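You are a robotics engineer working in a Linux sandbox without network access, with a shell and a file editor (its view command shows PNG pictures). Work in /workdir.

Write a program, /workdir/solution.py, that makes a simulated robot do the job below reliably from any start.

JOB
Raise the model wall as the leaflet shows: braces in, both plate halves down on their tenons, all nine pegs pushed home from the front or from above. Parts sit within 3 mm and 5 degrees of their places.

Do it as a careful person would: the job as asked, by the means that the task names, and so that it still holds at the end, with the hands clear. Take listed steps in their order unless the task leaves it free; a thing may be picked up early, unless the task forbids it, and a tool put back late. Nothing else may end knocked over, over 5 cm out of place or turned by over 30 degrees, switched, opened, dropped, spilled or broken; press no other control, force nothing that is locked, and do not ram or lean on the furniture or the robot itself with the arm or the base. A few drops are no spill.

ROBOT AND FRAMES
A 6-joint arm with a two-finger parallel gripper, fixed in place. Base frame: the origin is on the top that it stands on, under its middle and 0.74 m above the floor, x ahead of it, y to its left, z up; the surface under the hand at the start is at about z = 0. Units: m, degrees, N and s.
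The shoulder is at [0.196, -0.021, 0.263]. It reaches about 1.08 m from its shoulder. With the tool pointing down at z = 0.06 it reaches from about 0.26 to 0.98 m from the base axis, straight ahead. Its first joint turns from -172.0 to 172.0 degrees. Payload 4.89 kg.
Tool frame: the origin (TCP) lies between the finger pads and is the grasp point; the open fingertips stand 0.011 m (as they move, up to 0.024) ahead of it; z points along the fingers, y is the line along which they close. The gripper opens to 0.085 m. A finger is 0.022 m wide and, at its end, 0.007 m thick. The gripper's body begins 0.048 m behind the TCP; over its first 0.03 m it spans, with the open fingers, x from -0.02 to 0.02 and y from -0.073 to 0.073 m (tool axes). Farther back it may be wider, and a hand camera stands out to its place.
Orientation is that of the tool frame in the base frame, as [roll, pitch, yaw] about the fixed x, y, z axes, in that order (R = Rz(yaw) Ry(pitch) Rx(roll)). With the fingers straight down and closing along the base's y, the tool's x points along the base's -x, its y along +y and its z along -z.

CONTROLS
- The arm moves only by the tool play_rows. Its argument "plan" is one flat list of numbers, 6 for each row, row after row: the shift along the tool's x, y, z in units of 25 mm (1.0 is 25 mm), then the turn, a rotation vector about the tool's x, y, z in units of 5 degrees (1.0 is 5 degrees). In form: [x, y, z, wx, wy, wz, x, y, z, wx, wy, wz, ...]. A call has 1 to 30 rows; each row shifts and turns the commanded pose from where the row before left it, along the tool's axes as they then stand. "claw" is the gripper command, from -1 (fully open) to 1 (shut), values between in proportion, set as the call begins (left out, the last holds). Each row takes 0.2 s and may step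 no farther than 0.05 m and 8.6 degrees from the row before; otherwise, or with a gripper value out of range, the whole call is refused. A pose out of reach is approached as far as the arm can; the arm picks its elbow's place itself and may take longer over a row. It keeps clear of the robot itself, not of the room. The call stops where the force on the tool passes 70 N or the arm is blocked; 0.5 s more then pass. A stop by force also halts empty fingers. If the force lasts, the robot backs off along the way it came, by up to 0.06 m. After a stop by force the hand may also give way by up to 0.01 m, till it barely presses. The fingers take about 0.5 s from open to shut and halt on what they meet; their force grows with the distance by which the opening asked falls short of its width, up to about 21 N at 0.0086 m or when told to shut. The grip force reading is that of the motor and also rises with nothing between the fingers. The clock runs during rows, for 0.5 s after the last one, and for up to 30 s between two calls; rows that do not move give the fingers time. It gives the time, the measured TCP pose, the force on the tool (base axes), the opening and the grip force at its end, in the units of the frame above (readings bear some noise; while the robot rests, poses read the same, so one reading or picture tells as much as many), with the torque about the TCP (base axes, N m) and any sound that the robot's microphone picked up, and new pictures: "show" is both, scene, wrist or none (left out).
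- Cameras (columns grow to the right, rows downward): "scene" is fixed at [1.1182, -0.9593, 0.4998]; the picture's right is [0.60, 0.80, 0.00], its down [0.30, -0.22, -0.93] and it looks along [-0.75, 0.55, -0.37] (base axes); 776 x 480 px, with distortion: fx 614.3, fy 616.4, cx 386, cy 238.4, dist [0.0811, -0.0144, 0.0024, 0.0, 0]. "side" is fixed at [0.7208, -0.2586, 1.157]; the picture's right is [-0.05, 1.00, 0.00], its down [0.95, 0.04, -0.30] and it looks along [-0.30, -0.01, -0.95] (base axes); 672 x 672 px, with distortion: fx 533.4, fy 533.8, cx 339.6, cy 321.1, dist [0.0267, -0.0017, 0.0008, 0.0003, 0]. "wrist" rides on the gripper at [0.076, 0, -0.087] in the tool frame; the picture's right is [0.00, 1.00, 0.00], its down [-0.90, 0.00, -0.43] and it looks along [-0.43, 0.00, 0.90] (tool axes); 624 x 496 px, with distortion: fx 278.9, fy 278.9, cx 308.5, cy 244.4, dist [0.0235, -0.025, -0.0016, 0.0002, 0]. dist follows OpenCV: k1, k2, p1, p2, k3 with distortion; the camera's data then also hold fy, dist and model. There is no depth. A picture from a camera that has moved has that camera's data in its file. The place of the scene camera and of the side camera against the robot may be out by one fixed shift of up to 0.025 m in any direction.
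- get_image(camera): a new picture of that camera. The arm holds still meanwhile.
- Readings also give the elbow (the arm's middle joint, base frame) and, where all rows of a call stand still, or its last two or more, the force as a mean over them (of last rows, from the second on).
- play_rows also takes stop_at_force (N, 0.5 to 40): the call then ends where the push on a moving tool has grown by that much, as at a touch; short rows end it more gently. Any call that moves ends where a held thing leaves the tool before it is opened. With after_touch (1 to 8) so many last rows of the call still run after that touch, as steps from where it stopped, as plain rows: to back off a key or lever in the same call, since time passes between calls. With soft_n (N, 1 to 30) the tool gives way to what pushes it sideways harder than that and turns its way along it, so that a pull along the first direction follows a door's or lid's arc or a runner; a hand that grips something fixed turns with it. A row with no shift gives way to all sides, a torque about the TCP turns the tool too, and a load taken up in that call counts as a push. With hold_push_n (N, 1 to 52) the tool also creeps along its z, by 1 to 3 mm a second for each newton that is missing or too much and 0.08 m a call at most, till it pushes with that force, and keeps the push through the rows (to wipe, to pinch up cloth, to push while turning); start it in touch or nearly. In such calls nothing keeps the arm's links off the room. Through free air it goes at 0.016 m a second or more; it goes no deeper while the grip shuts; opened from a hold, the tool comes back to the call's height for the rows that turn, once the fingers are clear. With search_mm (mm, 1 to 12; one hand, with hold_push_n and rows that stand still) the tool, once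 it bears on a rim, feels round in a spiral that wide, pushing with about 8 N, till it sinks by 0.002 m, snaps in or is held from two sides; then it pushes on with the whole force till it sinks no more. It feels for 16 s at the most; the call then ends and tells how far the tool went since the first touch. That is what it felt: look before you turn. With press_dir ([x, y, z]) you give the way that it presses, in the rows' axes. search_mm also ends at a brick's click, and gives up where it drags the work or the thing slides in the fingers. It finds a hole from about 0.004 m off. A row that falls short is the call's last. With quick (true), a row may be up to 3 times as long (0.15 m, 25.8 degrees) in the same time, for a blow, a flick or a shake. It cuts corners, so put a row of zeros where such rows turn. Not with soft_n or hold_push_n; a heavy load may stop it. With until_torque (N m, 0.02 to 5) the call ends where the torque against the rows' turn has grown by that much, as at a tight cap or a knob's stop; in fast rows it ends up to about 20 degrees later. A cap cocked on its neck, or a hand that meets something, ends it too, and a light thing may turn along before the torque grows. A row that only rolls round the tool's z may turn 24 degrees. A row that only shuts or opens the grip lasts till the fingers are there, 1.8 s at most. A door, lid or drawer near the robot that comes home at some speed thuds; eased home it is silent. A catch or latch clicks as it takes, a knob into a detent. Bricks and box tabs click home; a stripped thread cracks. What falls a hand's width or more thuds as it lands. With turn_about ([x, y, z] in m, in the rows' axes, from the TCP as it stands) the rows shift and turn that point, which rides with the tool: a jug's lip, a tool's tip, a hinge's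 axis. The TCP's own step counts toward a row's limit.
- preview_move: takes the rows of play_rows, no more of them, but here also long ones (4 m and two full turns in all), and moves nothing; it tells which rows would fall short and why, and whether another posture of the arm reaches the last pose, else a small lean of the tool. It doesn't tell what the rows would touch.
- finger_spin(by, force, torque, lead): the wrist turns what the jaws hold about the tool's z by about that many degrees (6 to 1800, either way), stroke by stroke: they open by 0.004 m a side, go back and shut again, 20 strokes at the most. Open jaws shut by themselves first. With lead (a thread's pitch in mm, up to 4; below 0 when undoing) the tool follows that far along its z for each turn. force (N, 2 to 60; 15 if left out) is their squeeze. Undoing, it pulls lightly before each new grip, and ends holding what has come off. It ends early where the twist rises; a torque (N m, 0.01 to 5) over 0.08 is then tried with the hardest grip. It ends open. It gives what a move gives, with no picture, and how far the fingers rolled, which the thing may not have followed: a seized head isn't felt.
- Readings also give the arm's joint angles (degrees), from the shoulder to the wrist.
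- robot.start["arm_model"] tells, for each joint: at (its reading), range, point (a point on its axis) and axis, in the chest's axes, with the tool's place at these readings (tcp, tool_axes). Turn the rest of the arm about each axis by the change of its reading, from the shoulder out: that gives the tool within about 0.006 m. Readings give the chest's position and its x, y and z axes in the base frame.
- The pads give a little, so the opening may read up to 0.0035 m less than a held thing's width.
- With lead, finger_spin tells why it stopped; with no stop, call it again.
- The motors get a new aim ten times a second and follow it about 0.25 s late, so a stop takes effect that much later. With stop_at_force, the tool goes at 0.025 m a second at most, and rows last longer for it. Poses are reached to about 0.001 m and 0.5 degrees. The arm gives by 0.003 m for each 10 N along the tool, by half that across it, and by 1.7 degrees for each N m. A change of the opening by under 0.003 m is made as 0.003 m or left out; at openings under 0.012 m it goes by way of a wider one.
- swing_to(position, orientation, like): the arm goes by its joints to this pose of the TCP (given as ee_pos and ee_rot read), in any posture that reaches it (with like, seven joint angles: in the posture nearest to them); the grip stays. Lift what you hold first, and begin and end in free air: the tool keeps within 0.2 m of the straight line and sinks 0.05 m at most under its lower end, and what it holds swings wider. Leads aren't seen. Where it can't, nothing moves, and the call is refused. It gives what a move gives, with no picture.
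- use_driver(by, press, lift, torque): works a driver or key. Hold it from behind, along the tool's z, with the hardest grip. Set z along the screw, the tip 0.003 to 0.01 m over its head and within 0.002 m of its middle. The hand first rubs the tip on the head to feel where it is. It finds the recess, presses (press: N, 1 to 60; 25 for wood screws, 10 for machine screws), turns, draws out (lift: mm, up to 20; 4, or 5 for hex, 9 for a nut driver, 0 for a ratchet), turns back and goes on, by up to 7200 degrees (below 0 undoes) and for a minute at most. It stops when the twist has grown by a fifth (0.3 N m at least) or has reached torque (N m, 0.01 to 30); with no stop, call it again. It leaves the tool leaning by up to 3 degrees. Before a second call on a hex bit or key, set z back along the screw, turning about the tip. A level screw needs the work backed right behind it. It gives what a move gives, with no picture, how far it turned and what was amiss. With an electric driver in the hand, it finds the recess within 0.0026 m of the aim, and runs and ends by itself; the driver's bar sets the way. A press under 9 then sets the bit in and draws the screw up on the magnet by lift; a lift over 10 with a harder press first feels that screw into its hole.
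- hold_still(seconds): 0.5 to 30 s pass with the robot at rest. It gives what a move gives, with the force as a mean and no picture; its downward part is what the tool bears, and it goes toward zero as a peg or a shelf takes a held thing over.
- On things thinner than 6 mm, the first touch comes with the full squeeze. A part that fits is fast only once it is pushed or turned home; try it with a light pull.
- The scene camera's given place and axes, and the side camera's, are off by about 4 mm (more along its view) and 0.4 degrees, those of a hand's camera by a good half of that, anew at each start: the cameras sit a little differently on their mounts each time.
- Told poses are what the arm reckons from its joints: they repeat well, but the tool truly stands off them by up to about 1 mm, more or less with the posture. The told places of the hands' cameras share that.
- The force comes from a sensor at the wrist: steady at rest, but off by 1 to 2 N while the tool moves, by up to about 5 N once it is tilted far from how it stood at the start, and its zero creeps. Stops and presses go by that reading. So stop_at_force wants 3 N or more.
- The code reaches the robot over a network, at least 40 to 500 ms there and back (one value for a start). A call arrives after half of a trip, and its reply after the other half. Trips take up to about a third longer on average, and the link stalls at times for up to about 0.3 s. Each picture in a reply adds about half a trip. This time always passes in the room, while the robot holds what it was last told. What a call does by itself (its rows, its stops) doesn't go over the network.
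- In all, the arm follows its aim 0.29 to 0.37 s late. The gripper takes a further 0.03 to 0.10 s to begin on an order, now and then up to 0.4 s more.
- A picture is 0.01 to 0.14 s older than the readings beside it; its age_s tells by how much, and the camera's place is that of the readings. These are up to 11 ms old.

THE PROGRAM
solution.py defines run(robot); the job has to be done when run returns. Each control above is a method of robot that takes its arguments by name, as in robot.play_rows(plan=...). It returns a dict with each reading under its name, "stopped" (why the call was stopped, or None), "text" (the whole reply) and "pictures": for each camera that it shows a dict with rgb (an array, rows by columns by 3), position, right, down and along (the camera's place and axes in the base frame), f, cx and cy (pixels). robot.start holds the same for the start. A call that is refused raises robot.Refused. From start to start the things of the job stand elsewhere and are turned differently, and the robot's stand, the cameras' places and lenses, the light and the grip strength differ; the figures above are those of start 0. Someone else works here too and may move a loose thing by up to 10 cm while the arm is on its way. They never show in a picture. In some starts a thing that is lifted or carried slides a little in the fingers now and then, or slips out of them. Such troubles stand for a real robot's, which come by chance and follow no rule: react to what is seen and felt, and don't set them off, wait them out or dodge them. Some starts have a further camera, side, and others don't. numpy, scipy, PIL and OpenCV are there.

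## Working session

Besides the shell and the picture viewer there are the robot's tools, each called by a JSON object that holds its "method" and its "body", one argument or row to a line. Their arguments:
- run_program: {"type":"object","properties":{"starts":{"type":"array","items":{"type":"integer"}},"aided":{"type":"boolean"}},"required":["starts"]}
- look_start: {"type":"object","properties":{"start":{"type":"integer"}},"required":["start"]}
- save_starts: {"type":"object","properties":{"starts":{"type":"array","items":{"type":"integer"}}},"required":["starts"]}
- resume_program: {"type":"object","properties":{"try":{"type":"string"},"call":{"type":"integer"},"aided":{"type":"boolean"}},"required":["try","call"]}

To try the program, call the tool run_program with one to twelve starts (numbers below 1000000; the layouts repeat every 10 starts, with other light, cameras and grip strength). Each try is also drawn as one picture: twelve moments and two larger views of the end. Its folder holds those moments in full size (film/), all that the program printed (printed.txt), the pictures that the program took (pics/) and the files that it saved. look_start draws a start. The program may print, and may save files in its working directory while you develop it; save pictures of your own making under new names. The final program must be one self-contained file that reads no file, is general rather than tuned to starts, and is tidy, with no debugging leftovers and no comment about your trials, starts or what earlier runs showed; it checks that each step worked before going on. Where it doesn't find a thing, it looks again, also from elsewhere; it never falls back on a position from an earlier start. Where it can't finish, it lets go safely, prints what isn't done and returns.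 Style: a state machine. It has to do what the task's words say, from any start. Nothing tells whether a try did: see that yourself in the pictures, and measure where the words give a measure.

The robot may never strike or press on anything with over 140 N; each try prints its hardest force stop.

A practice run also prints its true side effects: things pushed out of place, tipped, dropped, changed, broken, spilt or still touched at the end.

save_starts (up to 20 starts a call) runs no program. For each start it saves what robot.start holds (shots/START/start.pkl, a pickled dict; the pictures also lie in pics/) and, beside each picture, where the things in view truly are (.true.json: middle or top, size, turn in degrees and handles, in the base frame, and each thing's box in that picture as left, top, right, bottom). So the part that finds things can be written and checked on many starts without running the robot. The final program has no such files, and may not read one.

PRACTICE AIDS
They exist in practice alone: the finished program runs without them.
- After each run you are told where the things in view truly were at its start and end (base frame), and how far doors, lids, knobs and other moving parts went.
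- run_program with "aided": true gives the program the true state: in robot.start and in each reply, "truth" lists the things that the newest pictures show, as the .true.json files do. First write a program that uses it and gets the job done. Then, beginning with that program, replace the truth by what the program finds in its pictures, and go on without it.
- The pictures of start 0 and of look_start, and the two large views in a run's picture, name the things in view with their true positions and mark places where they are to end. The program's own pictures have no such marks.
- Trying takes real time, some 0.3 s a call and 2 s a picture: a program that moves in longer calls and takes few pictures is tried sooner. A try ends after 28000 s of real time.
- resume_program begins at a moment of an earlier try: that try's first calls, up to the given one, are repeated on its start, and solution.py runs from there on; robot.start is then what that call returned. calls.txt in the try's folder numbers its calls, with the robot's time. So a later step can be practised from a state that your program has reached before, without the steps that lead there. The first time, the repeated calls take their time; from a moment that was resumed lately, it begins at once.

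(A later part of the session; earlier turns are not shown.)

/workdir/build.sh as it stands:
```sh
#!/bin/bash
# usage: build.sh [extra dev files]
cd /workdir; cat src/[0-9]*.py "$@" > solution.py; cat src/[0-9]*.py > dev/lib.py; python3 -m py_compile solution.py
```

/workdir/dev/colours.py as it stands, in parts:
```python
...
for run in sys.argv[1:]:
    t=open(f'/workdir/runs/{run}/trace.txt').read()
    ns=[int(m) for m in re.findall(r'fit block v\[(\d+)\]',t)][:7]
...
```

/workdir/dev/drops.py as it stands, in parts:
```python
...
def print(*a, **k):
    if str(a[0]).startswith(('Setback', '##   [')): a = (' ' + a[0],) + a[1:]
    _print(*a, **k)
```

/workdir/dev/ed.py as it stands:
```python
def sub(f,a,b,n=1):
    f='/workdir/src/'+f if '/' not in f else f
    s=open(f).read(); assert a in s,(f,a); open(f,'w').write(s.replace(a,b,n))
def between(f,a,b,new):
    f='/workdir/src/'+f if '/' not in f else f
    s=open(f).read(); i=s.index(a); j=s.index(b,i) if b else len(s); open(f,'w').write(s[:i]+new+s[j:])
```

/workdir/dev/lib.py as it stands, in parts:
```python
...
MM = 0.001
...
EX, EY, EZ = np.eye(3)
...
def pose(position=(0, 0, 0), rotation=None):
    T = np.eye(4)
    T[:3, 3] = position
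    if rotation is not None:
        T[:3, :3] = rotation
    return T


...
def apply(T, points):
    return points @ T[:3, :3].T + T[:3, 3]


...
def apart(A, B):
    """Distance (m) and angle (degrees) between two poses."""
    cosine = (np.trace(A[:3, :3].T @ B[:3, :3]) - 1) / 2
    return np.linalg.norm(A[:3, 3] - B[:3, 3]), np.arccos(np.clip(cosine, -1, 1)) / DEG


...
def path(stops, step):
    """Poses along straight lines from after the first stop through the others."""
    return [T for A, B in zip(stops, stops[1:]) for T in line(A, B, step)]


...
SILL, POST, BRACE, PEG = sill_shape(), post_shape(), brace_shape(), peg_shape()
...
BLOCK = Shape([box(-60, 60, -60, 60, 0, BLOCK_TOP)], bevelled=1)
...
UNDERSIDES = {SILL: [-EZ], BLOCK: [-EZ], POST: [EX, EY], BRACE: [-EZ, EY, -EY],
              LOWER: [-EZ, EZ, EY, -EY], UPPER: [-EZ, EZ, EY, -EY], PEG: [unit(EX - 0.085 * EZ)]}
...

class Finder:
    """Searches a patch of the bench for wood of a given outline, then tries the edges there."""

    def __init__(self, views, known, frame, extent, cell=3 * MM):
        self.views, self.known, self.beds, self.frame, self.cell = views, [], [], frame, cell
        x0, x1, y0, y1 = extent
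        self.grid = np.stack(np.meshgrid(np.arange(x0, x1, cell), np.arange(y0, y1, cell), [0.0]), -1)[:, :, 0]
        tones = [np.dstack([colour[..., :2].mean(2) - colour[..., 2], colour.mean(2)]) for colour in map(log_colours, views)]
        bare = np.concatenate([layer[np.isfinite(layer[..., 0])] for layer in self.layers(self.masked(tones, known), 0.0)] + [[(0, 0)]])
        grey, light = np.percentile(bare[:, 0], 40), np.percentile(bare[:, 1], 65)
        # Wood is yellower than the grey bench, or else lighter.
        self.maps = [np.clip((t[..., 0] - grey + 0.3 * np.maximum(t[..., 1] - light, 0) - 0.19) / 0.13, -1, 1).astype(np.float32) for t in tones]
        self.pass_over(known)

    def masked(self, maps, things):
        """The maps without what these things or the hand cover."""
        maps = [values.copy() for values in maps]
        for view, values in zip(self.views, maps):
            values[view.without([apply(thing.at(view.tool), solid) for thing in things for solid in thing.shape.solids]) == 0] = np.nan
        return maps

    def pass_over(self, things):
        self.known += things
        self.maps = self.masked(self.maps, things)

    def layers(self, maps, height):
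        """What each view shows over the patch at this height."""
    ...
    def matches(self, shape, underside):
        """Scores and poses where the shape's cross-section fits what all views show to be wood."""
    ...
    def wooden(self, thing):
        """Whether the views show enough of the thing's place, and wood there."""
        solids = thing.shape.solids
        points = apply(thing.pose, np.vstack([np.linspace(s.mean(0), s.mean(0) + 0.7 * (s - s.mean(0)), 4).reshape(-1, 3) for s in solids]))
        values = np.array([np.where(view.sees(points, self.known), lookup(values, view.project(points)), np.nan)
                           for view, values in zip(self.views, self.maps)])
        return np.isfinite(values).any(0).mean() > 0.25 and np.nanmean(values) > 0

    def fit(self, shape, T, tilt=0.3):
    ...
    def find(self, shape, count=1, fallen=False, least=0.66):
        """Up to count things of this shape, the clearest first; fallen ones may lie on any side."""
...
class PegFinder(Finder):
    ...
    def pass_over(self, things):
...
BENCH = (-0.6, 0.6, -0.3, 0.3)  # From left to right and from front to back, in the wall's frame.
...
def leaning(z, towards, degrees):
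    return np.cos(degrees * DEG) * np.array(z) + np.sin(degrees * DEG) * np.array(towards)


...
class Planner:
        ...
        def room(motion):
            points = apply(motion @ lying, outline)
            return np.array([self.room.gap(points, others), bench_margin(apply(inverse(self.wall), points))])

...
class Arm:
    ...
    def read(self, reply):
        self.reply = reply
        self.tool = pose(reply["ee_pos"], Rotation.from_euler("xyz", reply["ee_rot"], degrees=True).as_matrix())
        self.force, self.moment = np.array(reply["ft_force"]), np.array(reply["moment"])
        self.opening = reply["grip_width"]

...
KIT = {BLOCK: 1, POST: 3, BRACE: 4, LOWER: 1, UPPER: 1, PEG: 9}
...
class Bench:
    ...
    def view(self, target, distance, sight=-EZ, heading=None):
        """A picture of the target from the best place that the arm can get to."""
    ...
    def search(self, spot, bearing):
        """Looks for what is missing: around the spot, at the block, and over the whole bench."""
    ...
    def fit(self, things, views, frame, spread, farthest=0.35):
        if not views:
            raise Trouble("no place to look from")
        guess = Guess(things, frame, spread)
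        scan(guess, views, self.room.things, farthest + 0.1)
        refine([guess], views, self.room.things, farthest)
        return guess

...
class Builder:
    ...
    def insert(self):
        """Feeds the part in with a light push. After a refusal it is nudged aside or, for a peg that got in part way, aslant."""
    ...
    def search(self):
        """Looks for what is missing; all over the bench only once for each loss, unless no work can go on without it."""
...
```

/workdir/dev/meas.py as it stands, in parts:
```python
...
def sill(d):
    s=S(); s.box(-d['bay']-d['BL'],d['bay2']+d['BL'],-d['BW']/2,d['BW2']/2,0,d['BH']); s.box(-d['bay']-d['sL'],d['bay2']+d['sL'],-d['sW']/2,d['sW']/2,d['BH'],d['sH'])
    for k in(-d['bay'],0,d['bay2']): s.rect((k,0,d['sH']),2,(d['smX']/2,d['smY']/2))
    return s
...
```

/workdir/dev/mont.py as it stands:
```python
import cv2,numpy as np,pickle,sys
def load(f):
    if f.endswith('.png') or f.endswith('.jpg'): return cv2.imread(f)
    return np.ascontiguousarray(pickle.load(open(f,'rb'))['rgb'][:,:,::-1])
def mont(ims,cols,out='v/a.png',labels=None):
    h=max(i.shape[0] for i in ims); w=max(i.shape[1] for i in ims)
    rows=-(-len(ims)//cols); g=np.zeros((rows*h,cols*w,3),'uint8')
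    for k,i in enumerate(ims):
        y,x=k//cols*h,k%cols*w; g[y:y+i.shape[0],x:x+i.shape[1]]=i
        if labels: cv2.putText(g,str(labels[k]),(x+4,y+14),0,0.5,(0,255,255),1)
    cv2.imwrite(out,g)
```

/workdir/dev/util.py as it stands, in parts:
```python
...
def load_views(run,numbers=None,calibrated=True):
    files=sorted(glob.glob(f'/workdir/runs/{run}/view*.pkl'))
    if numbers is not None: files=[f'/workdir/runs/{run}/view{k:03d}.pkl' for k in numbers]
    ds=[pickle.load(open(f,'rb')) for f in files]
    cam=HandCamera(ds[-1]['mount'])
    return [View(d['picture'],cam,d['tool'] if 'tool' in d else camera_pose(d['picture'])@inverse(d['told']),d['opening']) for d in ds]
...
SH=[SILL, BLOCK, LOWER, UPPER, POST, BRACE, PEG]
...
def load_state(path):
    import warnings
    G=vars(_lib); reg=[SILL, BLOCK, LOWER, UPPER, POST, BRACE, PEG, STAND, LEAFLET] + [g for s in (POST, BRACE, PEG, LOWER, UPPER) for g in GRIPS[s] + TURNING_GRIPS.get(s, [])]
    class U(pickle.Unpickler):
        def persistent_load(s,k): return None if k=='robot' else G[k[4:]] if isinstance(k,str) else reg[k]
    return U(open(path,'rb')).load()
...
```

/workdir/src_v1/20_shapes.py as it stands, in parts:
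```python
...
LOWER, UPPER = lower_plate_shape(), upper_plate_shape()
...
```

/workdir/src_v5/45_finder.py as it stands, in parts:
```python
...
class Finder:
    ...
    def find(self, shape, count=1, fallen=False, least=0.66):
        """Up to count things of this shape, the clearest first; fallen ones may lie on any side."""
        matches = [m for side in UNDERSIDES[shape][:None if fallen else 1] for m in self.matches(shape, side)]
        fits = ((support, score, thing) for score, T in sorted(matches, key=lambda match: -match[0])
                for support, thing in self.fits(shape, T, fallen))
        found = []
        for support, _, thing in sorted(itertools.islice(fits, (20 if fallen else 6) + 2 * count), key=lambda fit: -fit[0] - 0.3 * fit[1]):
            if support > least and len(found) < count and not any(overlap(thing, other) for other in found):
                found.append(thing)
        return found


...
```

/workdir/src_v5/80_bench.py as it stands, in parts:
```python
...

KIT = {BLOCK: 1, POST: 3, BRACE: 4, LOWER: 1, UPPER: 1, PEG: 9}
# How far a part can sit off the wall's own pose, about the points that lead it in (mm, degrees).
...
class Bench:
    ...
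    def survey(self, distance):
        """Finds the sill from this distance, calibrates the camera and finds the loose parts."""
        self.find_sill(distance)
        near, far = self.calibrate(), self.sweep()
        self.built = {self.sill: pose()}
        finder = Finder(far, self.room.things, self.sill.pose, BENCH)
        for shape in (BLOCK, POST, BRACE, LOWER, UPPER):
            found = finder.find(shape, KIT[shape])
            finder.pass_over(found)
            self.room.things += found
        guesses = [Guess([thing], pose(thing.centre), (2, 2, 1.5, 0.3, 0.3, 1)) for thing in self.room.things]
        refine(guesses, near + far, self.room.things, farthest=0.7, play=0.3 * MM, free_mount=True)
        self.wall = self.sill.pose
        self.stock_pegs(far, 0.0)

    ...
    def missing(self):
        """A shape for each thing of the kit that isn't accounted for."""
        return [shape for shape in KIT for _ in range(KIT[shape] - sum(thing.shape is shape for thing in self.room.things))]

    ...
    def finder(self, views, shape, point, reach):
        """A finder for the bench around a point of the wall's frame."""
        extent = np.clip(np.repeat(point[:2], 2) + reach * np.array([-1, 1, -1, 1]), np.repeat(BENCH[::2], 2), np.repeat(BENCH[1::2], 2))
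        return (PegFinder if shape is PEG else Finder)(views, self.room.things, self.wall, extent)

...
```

```bash
cd /workdir/dev; export OMP_NUM_THREADS=1 OPENBLAS_NUM_THREADS=1; cat > t62.py <<'EOF'
from util import *
# wood maps of the survey's sweep
rows=[]
for run in sys.argv[1:]:
    st=sorted(glob.glob(f'/workdir/runs/{run}/state*.pkl'))[0]; b=load_state(st)
    vs=load_views(run,[6,7,8,9]); 
    f=Finder(vs,[b.bench.sill],b.bench.sill.pose,BENCH)
    r=[]
    for k in (2,3):
        im=vs[k].image[:400,62:562,::-1].astype(np.uint8)
        m=np.nan_to_num(f.maps[k],nan=0)[:400,62:562]; m=cv2.cvtColor(((m+1)*127).astype(np.uint8),cv2.COLOR_GRAY2BGR)
        r+=[im,m]
    rows.append(cv2.resize(np.hstack(r),None,fx=0.7,fy=0.7,interpolation=cv2.INTER_AREA))
cv2.imwrite('/workdir/v/a.png',np.vstack(rows))
EOF
python3 t62.py 036_start107 040_start211 040_start228 040_start19; grep -h "find" ../runs/040_*/trace.txt | grep -E "upper|lower" | cut -c1-150
```

```text
    find lower v[6, 7, 8, 9] ['[-313 -104    0    0    0  -79] s0.83'] others [43.3 33.4 31.4 31.1] 2s
    find upper v[6, 7, 8, 9] ['[-439  -75    1    0    0  114] s0.92'] others [59.6 56.2 51.6 49.5] 1s
    find lower v[7, 8, 9, 10] ['[-368   87    0    0    0   91] s0.82'] others [45.4 43.2 34.1 31.3] 1s
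    find upper v[7, 8, 9, 10] ['[-504   89   -1   -1    0  -83] s0.91'] others [53.5 48.3 46.8 43.1] 3s
    find lower v[6, 7, 8, 9] ['[-354   73    0    0    0   89] s0.83'] others [41.9 36.9 33.4 32.6] 2s
    find upper v[6, 7, 8, 9] ['[-435   87    0   -1    0 -113] s0.84'] others [51.5 47.  46.1 42.7] 2s
    find lower v[6, 7, 8, 9] ['[-327   94    0    0    0   81] s0.87'] others [35.4 25.6 24.2 22.7] 2s
    find upper v[6, 7, 8, 9] [] others [] 1s
    find lower v[7, 8, 9, 10] ['[-318  -16    0    1    0   93] s0.82'] others [44.6 40.5 35.7 35. ] 2s
    find upper v[7, 8, 9, 10] ['[-479 -173    1    0    0   75] s0.90'] others [55.9 51.6 50.8 48. ] 3s
    find lower v[6, 7, 8, 9] ['[-337 -131    0    0    0  -96] s0.85'] others [44.5 42.4 41.2 38.7] 1s
    find upper v[6, 7, 8, 9] ['[-484 -195    0    1    0   88] s0.90'] others [61.6 49.5 49.2 47.7] 1s
    find lower v[6, 7, 8, 9] ['[-370   64    0    0    0   94] s0.81'] others [42.8 32.9 32.5 27.2] 1s
    find upper v[6, 7, 8, 9] ['[-534 -147    0    1    0   75] s0.80'] others [49.6 48.4 45.9 44.1] 2s
```

View /workdir/v/a.png

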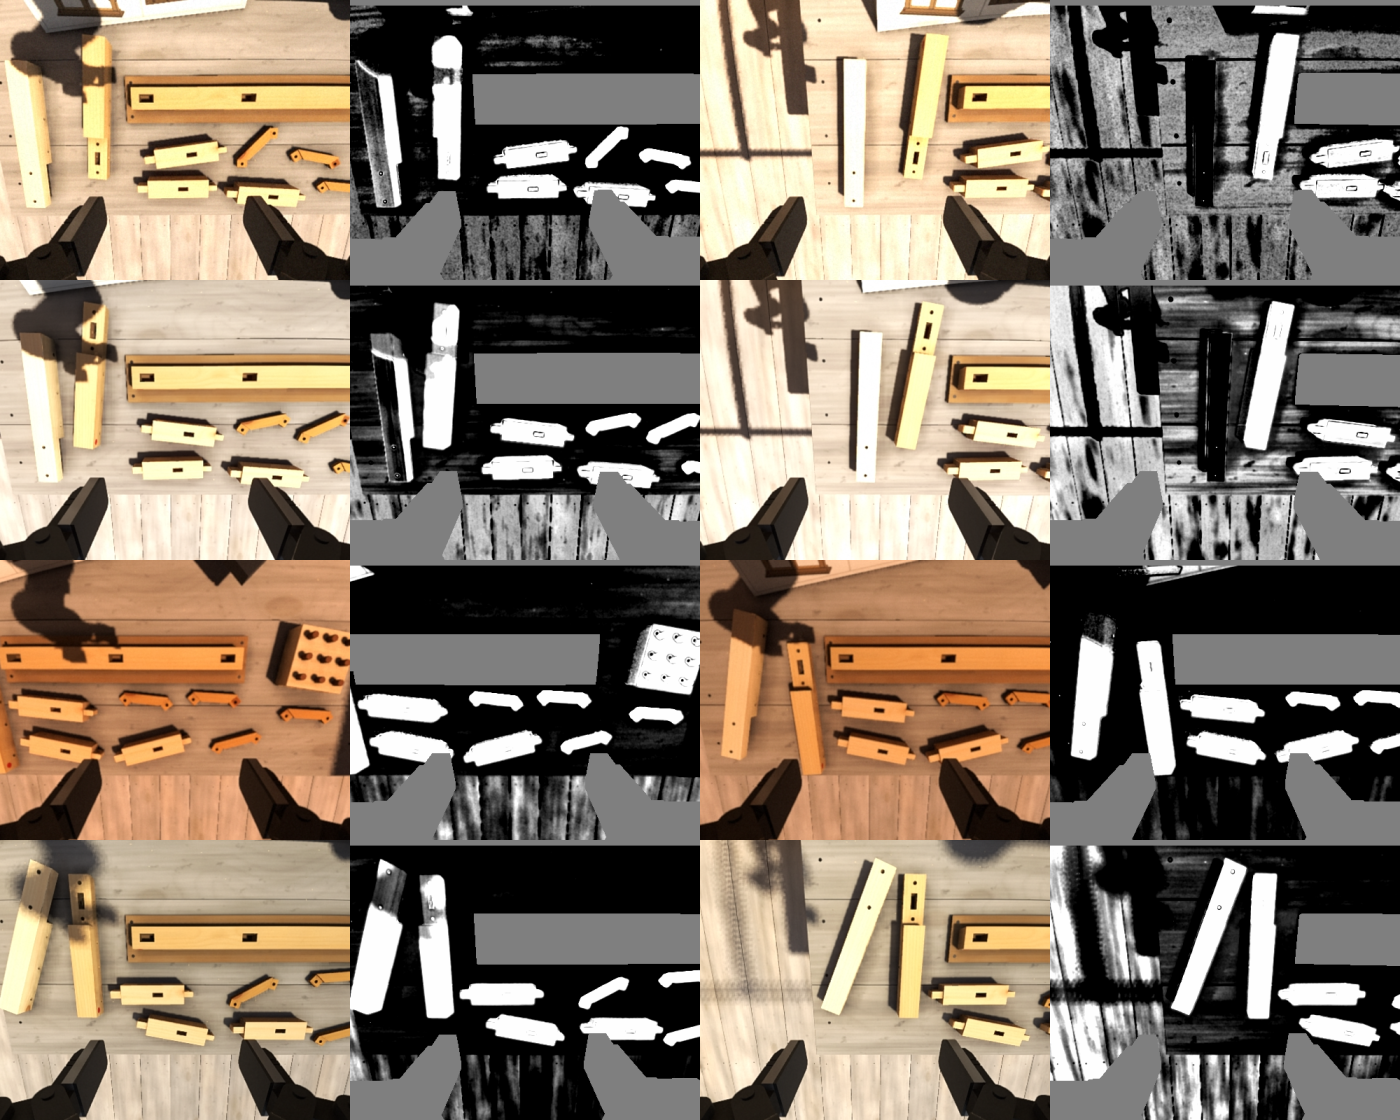

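```bash
cd /workdir; export OMP_NUM_THREADS=1 OPENBLAS_NUM_THREADS=1; cp -r src src_v6; ./build.sh; cp dev/lib.py dev/lib_old.py; python3 - <<'EOF'
import sys; sys.path.insert(0,'/workdir/dev')
from ed import *
f='45_finder.py'
between(f,"        bare = np.concatenate([layer","        self.pass_over(known)\n",'''        bare = [layer[np.isfinite(layer[..., 0])] for layer in self.layers(self.masked(tones, known), 0.0)]
        shared = np.percentile(np.concatenate(bare + [[(0, 0)]]), np.linspace(0, 100, 1000), axis=0)
        self.maps = [woodiness(view, tone, np.vstack([own, shared])) for view, tone, own in zip(views, tones, bare)]
''')
sub(f,'''class Finder:
''','''def woodiness(view, tone, bench):
    """From -1 to 1 for each pixel: wood is yellower than the bench or, where the light washes its colour out, much lighter."""
    yellower, lighter = tone[..., 0] - np.percentile(bench[:, 0], 40), tone[..., 1] - np.percentile(bench[:, 1], 65)
    coloured = (yellower + 0.3 * np.maximum(lighter, 0) - 0.19) / 0.13
    washed_out = np.minimum((lighter - 0.12) / 0.08, (view.image[..., 1] - 240) / 8)
    return np.clip(np.maximum(coloured, washed_out), -1, 1).astype(np.float32)


class Finder:
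''')
EOF
./build.sh; cd dev; python3 t62.py 036_start107 040_start211 040_start228 040_start19
```

```text
(no output)
```

View /workdir/v/a.png

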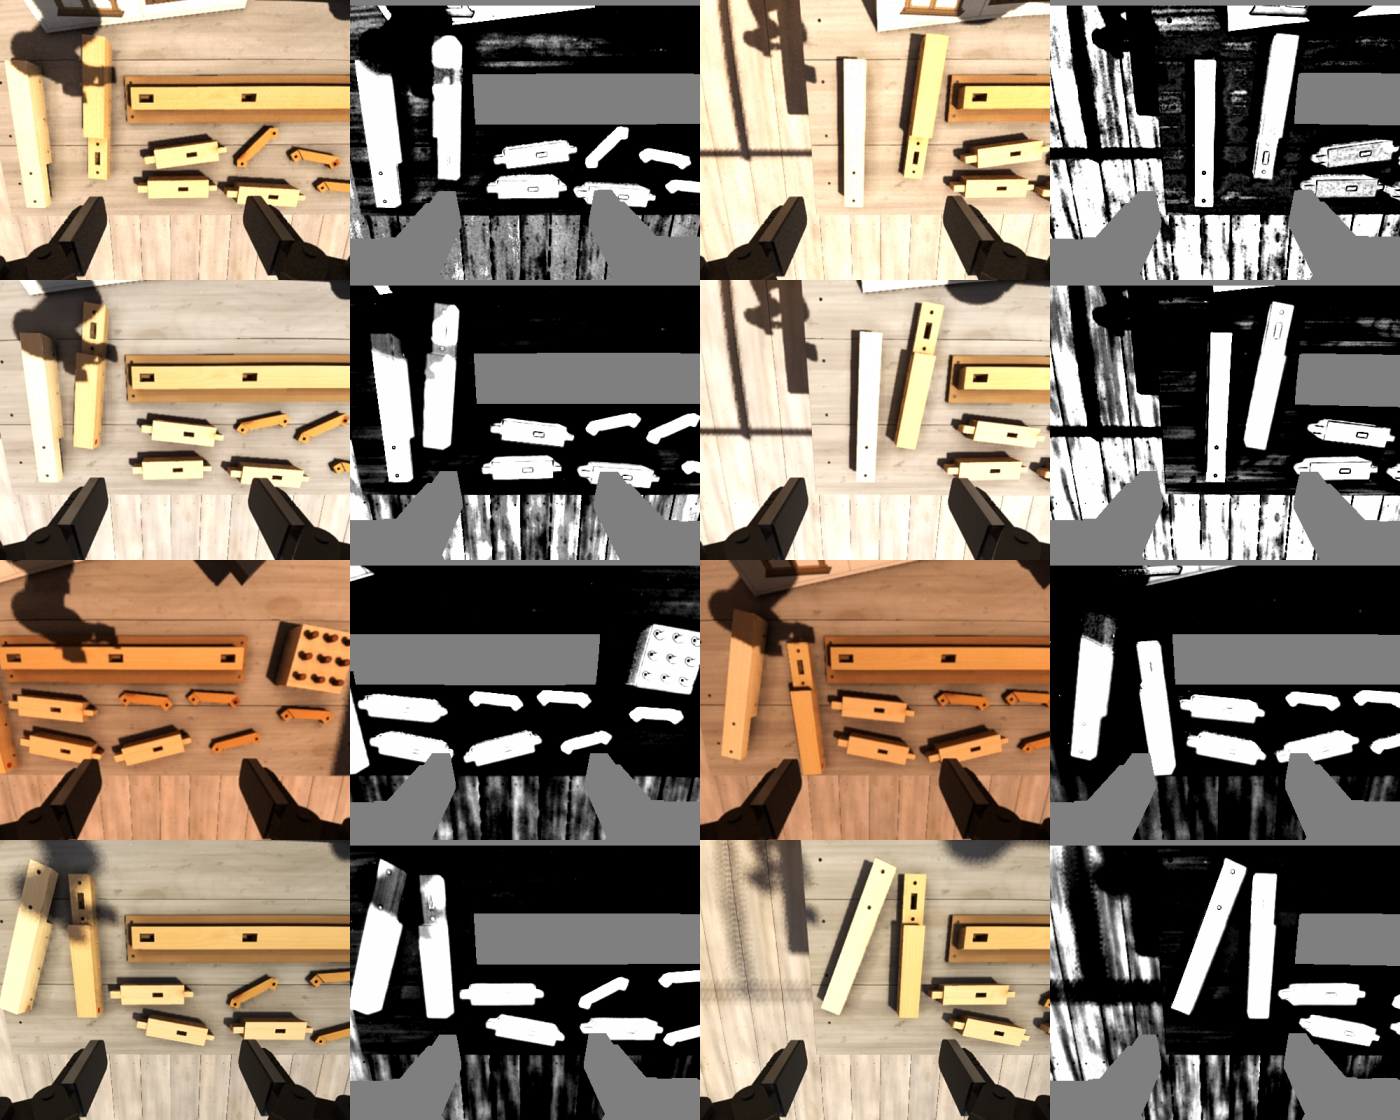

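```bash
cd /workdir/dev; export OMP_NUM_THREADS=1 OPENBLAS_NUM_THREADS=1; cat > t63.py <<'EOF'
from util import *
import re
# survey regression: python3 t63.py gain runs...
gain=float(sys.argv[1])
def brighten(v):
    if gain!=1:
        v.image=np.clip(np.clip(v.image*gain,0,254),0,254).astype(np.float32)
    return v
N={BLOCK:'block',POST:'post',BRACE:'brace',LOWER:'lower',UPPER:'upper'}
for run in sys.argv[2:]:
    tr=open(f'/workdir/runs/{run}/trace.txt').read()
    nums=eval(re.search(r'find block v(\[.*?\])',tr).group(1)); ns=eval(re.findall(r'find sill v(\[.*?\])',tr)[-1])
    b=load_state(sorted(glob.glob(f'/workdir/runs/{run}/state*.pkl'))[0]); sill=b.bench.sill
    v0=[brighten(v) for v in load_views(run,ns)]
    target=b.arm.kinematics.base*(1,1,0)+0.4*leaning(EX,EY,[-20,20,-55][ns[0]])
    s=Finder(v0,[],pose(target),(-0.45,0.45,-0.45,0.45),5*MM).find(SILL)
    out=['sill %s'%('%.0fmm %.0fdeg'%(apart(s[0].pose,sill.pose)[0]/MM,apart(s[0].pose,sill.pose)[1]) if s else 'NONE')]
    vs=[brighten(v) for v in load_views(run,nums)]
    f=Finder(vs,[sill],sill.pose,BENCH)
    for shape in N:
        found=f.find(shape,KIT[shape]); f.pass_over(found)
        known=[t for t in b.room.things if t.shape is shape]
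        errs=[min([np.linalg.norm(t.centre-k.centre)/MM for k in known],default=-1) for t in found]
        out.append('%s %d/%d %s'%(N[shape],len(found),KIT[shape],'%.0f'%max(errs) if errs else 'MISSING'))
    print(run,gain,' | '.join(out),flush=True)
EOF
R1="040_start228 040_start15 040_start211 040_start19 040_start237 040_start240"; R2="040_start12 036_start101 036_start104 036_start105 036_start107 034_start75"
(python3 t63.py 1 $R1; python3 t63.py 1.35 $R1) > /tmp/a.txt 2>&1 & (python3 t63.py 1 $R2; python3 t63.py 1.35 $R2) > /tmp/b.txt 2>&1; wait; cat /tmp/a.txt /tmp/b.txt
```

```text
040_start228 1.0 sill 6mm 2deg | block 1/1 1 | post 3/3 2 | brace 4/4 1 | lower 1/1 1 | upper 1/1 1
040_start15 1.0 sill 4mm 2deg | block 1/1 1 | post 3/3 1 | brace 4/4 1 | lower 1/1 0 | upper 1/1 0
040_start211 1.0 sill 8mm 1deg | block 1/1 1 | post 1/3 1 | brace 4/4 1 | lower 1/1 1 | upper 1/1 -1
040_start19 1.0 sill 4mm 1deg | block 1/1 1 | post 3/3 1 | brace 4/4 1 | lower 1/1 1 | upper 1/1 1
040_start237 1.0 sill 2mm 2deg | block 1/1 0 | post 3/3 1 | brace 4/4 1 | lower 1/1 0 | upper 1/1 0
040_start240 1.0 sill 4mm 1deg | block 1/1 1 | post 3/3 3 | brace 4/4 1 | lower 1/1 1 | upper 1/1 1
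040_start228 1.35 sill 6mm 2deg | block 1/1 1 | post 3/3 2 | brace 3/4 2 | lower 1/1 1 | upper 0/1 MISSING
040_start15 1.35 sill 4mm 2deg | block 1/1 1 | post 0/3 MISSING | brace 4/4 3 | lower 0/1 MISSING | upper 1/1 1
040_start211 1.35 sill NONE | block 0/1 MISSING | post 0/3 MISSING | brace 4/4 1 | lower 0/1 MISSING | upper 0/1 MISSING
040_start19 1.35 sill 3mm 1deg | block 1/1 1 | post 0/3 MISSING | brace 4/4 2 | lower 1/1 1 | upper 0/1 MISSING
040_start237 1.35 sill 2mm 2deg | block 1/1 0 | post 3/3 1 | brace 4/4 1 | lower 1/1 0 | upper 1/1 0
040_start240 1.35 sill 4mm 1deg | block 1/1 2 | post 3/3 5 | brace 4/4 1 | lower 1/1 1 | upper 0/1 MISSING
040_start12 1.0 sill 2mm 1deg | block 1/1 1 | post 3/3 1 | brace 4/4 1 | lower 1/1 1 | upper 1/1 0
036_start101 1.0 sill 2mm 2deg | block 1/1 0 | post 3/3 1 | brace 4/4 1 | lower 1/1 0 | upper 1/1 0
036_start104 1.0 sill 5mm 2deg | block 1/1 1 | post 3/3 1 | brace 4/4 1 | lower 1/1 1 | upper 1/1 1
036_start105 1.0 sill 7mm 1deg | block 1/1 0 | post 3/3 1 | brace 4/4 1 | lower 1/1 1 | upper 1/1 0
036_start107 1.0 sill 8mm 2deg | block 1/1 1 | post 1/3 1 | brace 4/4 1 | lower 1/1 0 | upper 1/1 -1
034_start75 1.0 sill 4mm 2deg | block 1/1 1 | post 2/3 2 | brace 4/4 1 | lower 0/1 MISSING | upper 1/1 1
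040_start12 1.35 sill 2mm 1deg | block 1/1 1 | post 3/3 1 | brace 4/4 1 | lower 1/1 1 | upper 1/1 1
036_start101 1.35 sill 2mm 2deg | block 1/1 0 | post 3/3 1 | brace 4/4 1 | lower 1/1 1 | upper 1/1 1
036_start104 1.35 sill 5mm 2deg | block 1/1 1 | post 0/3 MISSING | brace 4/4 2 | lower 0/1 MISSING | upper 0/1 MISSING
036_start105 1.35 sill 7mm 1deg | block 1/1 1 | post 3/3 1 | brace 4/4 1 | lower 1/1 1 | upper 1/1 0
036_start107 1.35 sill NONE | block 0/1 MISSING | post 0/3 MISSING | brace 3/4 1 | lower 0/1 MISSING | upper 0/1 MISSING
034_start75 1.35 sill 5mm 2deg | block 1/1 2 | post 0/3 MISSING | brace 4/4 2 | lower 0/1 MISSING | upper 0/1 MISSING
```

```bash
cd /workdir/dev; export OMP_NUM_THREADS=1 OPENBLAS_NUM_THREADS=1; cat > t64.py <<'EOF'
from util import *
import re
gain=float(sys.argv[1]); rows=[]
for run in sys.argv[2:]:
    tr=open(f'/workdir/runs/{run}/trace.txt').read()
    nums=eval(re.search(r'find block v(\[.*?\])',tr).group(1))
    b=load_state(sorted(glob.glob(f'/workdir/runs/{run}/state*.pkl'))[0]); sill=b.bench.sill
    vs=load_views(run,nums)
    for v in vs: v.image=np.clip(v.image*gain,0,254).astype(np.float32)
    f=Finder(vs,[sill],sill.pose,BENCH)
    for t in b.room.things:
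        if t.shape in (POST,LOWER,UPPER):
            m=f.matches(t.shape,UNDERSIDES[t.shape][0])
            near=[(round(float(s),2),k) for k,(s,T) in enumerate(m) if np.linalg.norm(apply(T,t.shape.centre)-t.centre)<0.012]
            print(run,SH.index(t.shape),'match',near[:2],'wooden',f.wooden(t),'support %.2f'%f.fit(t.shape,t.pose)[0])
    wood=np.nan_to_num(np.fmin.reduce(list(f.layers(f.maps,0.028))))
    r=[cv2.resize(cv2.cvtColor(((wood[::-1]+1)*127).astype(np.uint8),cv2.COLOR_GRAY2BGR),(560,280))]
    for k in (1,2,3):
        m=np.nan_to_num(f.maps[k],nan=0)[:400,62:562]; r.append(cv2.resize(cv2.cvtColor(((m+1)*127).astype(np.uint8),cv2.COLOR_GRAY2BGR),(350,280)))
    rows.append(np.hstack(r))
cv2.imwrite('/workdir/v/a.png',np.vstack(rows))
EOF
python3 t64.py 1 040_start211 036_start107 034_start75; grep "find" ../runs/034_start75/trace.txt | head -6 | cut -c1-200
```

```text
040_start211 4 match [(0.78, 0), (0.76, 1)] wooden True support 0.91
040_start211 4 match [] wooden True support 0.92
040_start211 4 match [] wooden True support 0.92
040_start211 2 match [(0.59, 6), (0.59, 7)] wooden True support 0.88
036_start107 4 match [(0.62, 10)] wooden True support 0.89
036_start107 4 match [] wooden True support 0.91
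036_start107 4 match [] wooden True support 0.92
036_start107 2 match [(0.62, 6), (0.62, 7)] wooden True support 0.85
034_start75 4 match [(0.77, 0), (0.76, 1)] wooden True support 0.87
034_start75 4 match [] wooden True support 0.86
034_start75 4 match [(0.6, 9), (0.59, 10)] wooden True support 0.82
034_start75 2 match [(0.53, 8), (0.53, 9)] wooden True support 0.70
034_start75 3 match [(0.78, 0), (0.78, 1)] wooden True support 0.68
    find sill v[0] ['[338 110  -2   0   0 135] s0.99'] others [88.2 52.2 51.9 38.5] 2s
    find sill v[1] ['[340 109   0   2   1 135] s0.82'] others [76.7 59.  54.8 54.1] 2s
    find block v[7, 8, 9, 10] ['[373  69   1   0   0  11] s0.98'] others [97.6 97.5 97.5 20.6] 1s
    find post v[7, 8, 9, 10] ['[-256  -87   22  -72   89  -86] s0.87', '[  -1 -228   21  -71   89  -74] s0.85', '[-226 -222   22  -86   89  -87] s0.82'] others [52.  50.8 49.1 33.1] 2s
    find brace v[7, 8, 9, 10] ['[ 274 -232   10    0    0   11] s0.86', '[381 -98  10   0   0  14] s0.84', '[ 160 -130    9    0    0   -9] s0.84', '[   8 -149    9    0    0  171] s0.79'] others [82.
    find lower v[7, 8, 9, 10] ['[-368   87    0    1    0   91] s0.72'] others [44.6 38.9 36.2 32.8] 2s
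```

View /workdir/v/a.png

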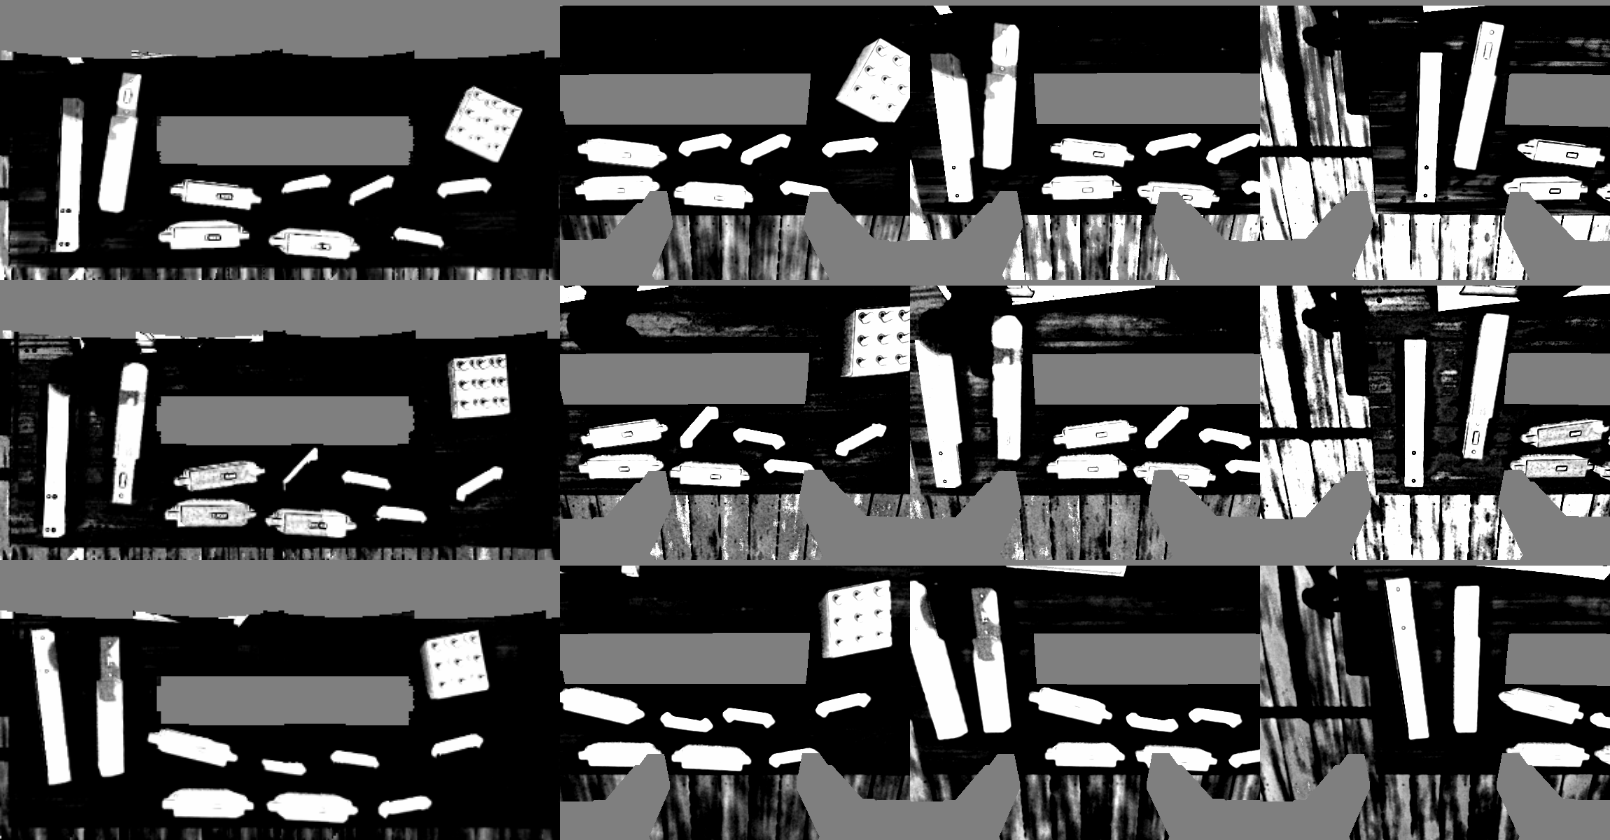

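```bash
cd /workdir; export OMP_NUM_THREADS=1 OPENBLAS_NUM_THREADS=1; python3 - <<'EOF'
import sys; sys.path.insert(0,'/workdir/dev')
from ed import *
sub('80_bench.py','KIT = {BLOCK: 1, POST: 3, BRACE: 4, LOWER: 1, UPPER: 1, PEG: 9}','KIT = {BLOCK: 1, UPPER: 1, LOWER: 1, POST: 3, BRACE: 4, PEG: 9}')
sub('80_bench.py','''        for shape in (BLOCK, POST, BRACE, LOWER, UPPER):
            found = finder.find(shape, KIT[shape])
            finder.pass_over(found)
            self.room.things += found
''','''        for shape in 2 * list(KIT):  # Twice, as what has been found no longer distracts from the rest.
            if shape is not PEG and shape in self.missing():
                found = finder.find(shape, self.missing().count(shape))
                finder.pass_over(found)
                self.room.things += found
''')
sub('45_finder.py','(20 if fallen else 6) + 2 * count','20 + 2 * count')
s=open('/workdir/dev/t63.py').read()
s=s.replace('''    for shape in N:
        found=f.find(shape,KIT[shape]); f.pass_over(found)
''','''    got={s:[] for s in N}
    for shape in 2*list(KIT):
        if shape in N and len(got[shape])<KIT[shape]:
            found=f.find(shape,KIT[shape]-len(got[shape])); f.pass_over(found); got[shape]+=found
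    for shape in N:
        found=got[shape]
''')
open('/workdir/dev/t63.py','w').write(s)
EOF
./build.sh; cd dev
R1="040_start228 040_start15 040_start211 040_start19 040_start237 040_start240"; R2="040_start12 036_start101 036_start104 036_start105 036_start107 034_start75"
(python3 t63.py 1 $R1; python3 t63.py 1.35 $R1) > /tmp/a.txt 2>&1 & (python3 t63.py 1 $R2; python3 t63.py 1.35 $R2) > /tmp/b.txt 2>&1; wait; cat /tmp/a.txt /tmp/b.txt
```

```text
040_start228 1.0 sill 6mm 2deg | block 1/1 1 | post 3/3 2 | brace 4/4 1 | lower 1/1 1 | upper 1/1 1
040_start15 1.0 sill 4mm 2deg | block 1/1 1 | post 3/3 1 | brace 4/4 1 | lower 1/1 0 | upper 1/1 0
040_start211 1.0 sill 8mm 1deg | block 1/1 1 | post 3/3 1 | brace 4/4 1 | lower 1/1 1 | upper 1/1 -1
040_start19 1.0 sill 4mm 1deg | block 1/1 1 | post 3/3 1 | brace 4/4 1 | lower 1/1 1 | upper 1/1 1
040_start237 1.0 sill 2mm 2deg | block 1/1 0 | post 3/3 1 | brace 4/4 1 | lower 1/1 0 | upper 1/1 0
040_start240 1.0 sill 4mm 1deg | block 1/1 1 | post 3/3 3 | brace 4/4 1 | lower 1/1 1 | upper 1/1 1
040_start228 1.35 sill 6mm 2deg | block 1/1 1 | post 3/3 2 | brace 3/4 2 | lower 1/1 1 | upper 0/1 MISSING
040_start15 1.35 sill 4mm 2deg | block 1/1 1 | post 3/3 2 | brace 4/4 3 | lower 1/1 1 | upper 1/1 1
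040_start211 1.35 sill NONE | block 0/1 MISSING | post 0/3 MISSING | brace 4/4 1 | lower 0/1 MISSING | upper 0/1 MISSING
040_start19 1.35 sill 3mm 1deg | block 1/1 1 | post 0/3 MISSING | brace 4/4 2 | lower 1/1 1 | upper 0/1 MISSING
040_start237 1.35 sill 2mm 2deg | block 1/1 0 | post 3/3 1 | brace 4/4 1 | lower 1/1 0 | upper 1/1 0
040_start240 1.35 sill 4mm 1deg | block 1/1 2 | post 3/3 5 | brace 4/4 1 | lower 1/1 1 | upper 0/1 MISSING
040_start12 1.0 sill 2mm 1deg | block 1/1 1 | post 3/3 1 | brace 4/4 1 | lower 1/1 1 | upper 1/1 0
036_start101 1.0 sill 2mm 2deg | block 1/1 0 | post 3/3 1 | brace 4/4 1 | lower 1/1 0 | upper 1/1 0
036_start104 1.0 sill 5mm 2deg | block 1/1 1 | post 3/3 1 | brace 4/4 1 | lower 1/1 1 | upper 1/1 1
036_start105 1.0 sill 7mm 1deg | block 1/1 0 | post 3/3 1 | brace 4/4 1 | lower 1/1 1 | upper 1/1 0
036_start107 1.0 sill 8mm 2deg | block 1/1 1 | post 3/3 1 | brace 4/4 1 | lower 1/1 0 | upper 1/1 -1
034_start75 1.0 sill 4mm 2deg | block 1/1 1 | post 3/3 2 | brace 4/4 1 | lower 1/1 0 | upper 1/1 1
040_start12 1.35 sill 2mm 1deg | block 1/1 1 | post 3/3 1 | brace 4/4 1 | lower 1/1 1 | upper 1/1 1
036_start101 1.35 sill 2mm 2deg | block 1/1 0 | post 3/3 1 | brace 4/4 1 | lower 1/1 1 | upper 1/1 1
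036_start104 1.35 sill 5mm 2deg | block 1/1 1 | post 0/3 MISSING | brace 4/4 2 | lower 1/1 1 | upper 0/1 MISSING
036_start105 1.35 sill 7mm 1deg | block 1/1 1 | post 3/3 1 | brace 4/4 1 | lower 1/1 1 | upper 1/1 0
036_start107 1.35 sill NONE | block 0/1 MISSING | post 0/3 MISSING | brace 4/4 1 | lower 0/1 MISSING | upper 0/1 MISSING
034_start75 1.35 sill 5mm 2deg | block 1/1 2 | post 0/3 MISSING | brace 4/4 2 | lower 0/1 MISSING | upper 0/1 MISSING
```

```bash
cd /workdir/dev; export OMP_NUM_THREADS=1 OPENBLAS_NUM_THREADS=1; cat > t65.py <<'EOF'
from util import *
import re
gain=float(sys.argv[1]); rows=[]
for run in sys.argv[2:]:
    tr=open(f'/workdir/runs/{run}/trace.txt').read()
    nums=eval(re.search(r'find block v(\[.*?\])',tr).group(1))
    b=load_state(sorted(glob.glob(f'/workdir/runs/{run}/state*.pkl'))[0]); sill=b.bench.sill
    vs=load_views(run,nums)
    for v in vs: v.image=np.clip(v.image*gain,0,254).astype(np.float32)
    f=Finder(vs,[sill],sill.pose,BENCH); r=[]
    for k in (2,3):
        r.append(cv2.resize(vs[k].image[:400,62:562,::-1].astype(np.uint8),(300,240)))
        m=np.nan_to_num(f.maps[k],nan=0)[:400,62:562]; r.append(cv2.resize(cv2.cvtColor(((m+1)*127).astype(np.uint8),cv2.COLOR_GRAY2BGR),(300,240)))
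    rows.append(np.hstack(r))
cv2.imwrite('/workdir/v/a.png',np.vstack(rows))
EOF
python3 t65.py 1.35 040_start240 040_start228 040_start19 036_start104
```

```text
(no output)
```

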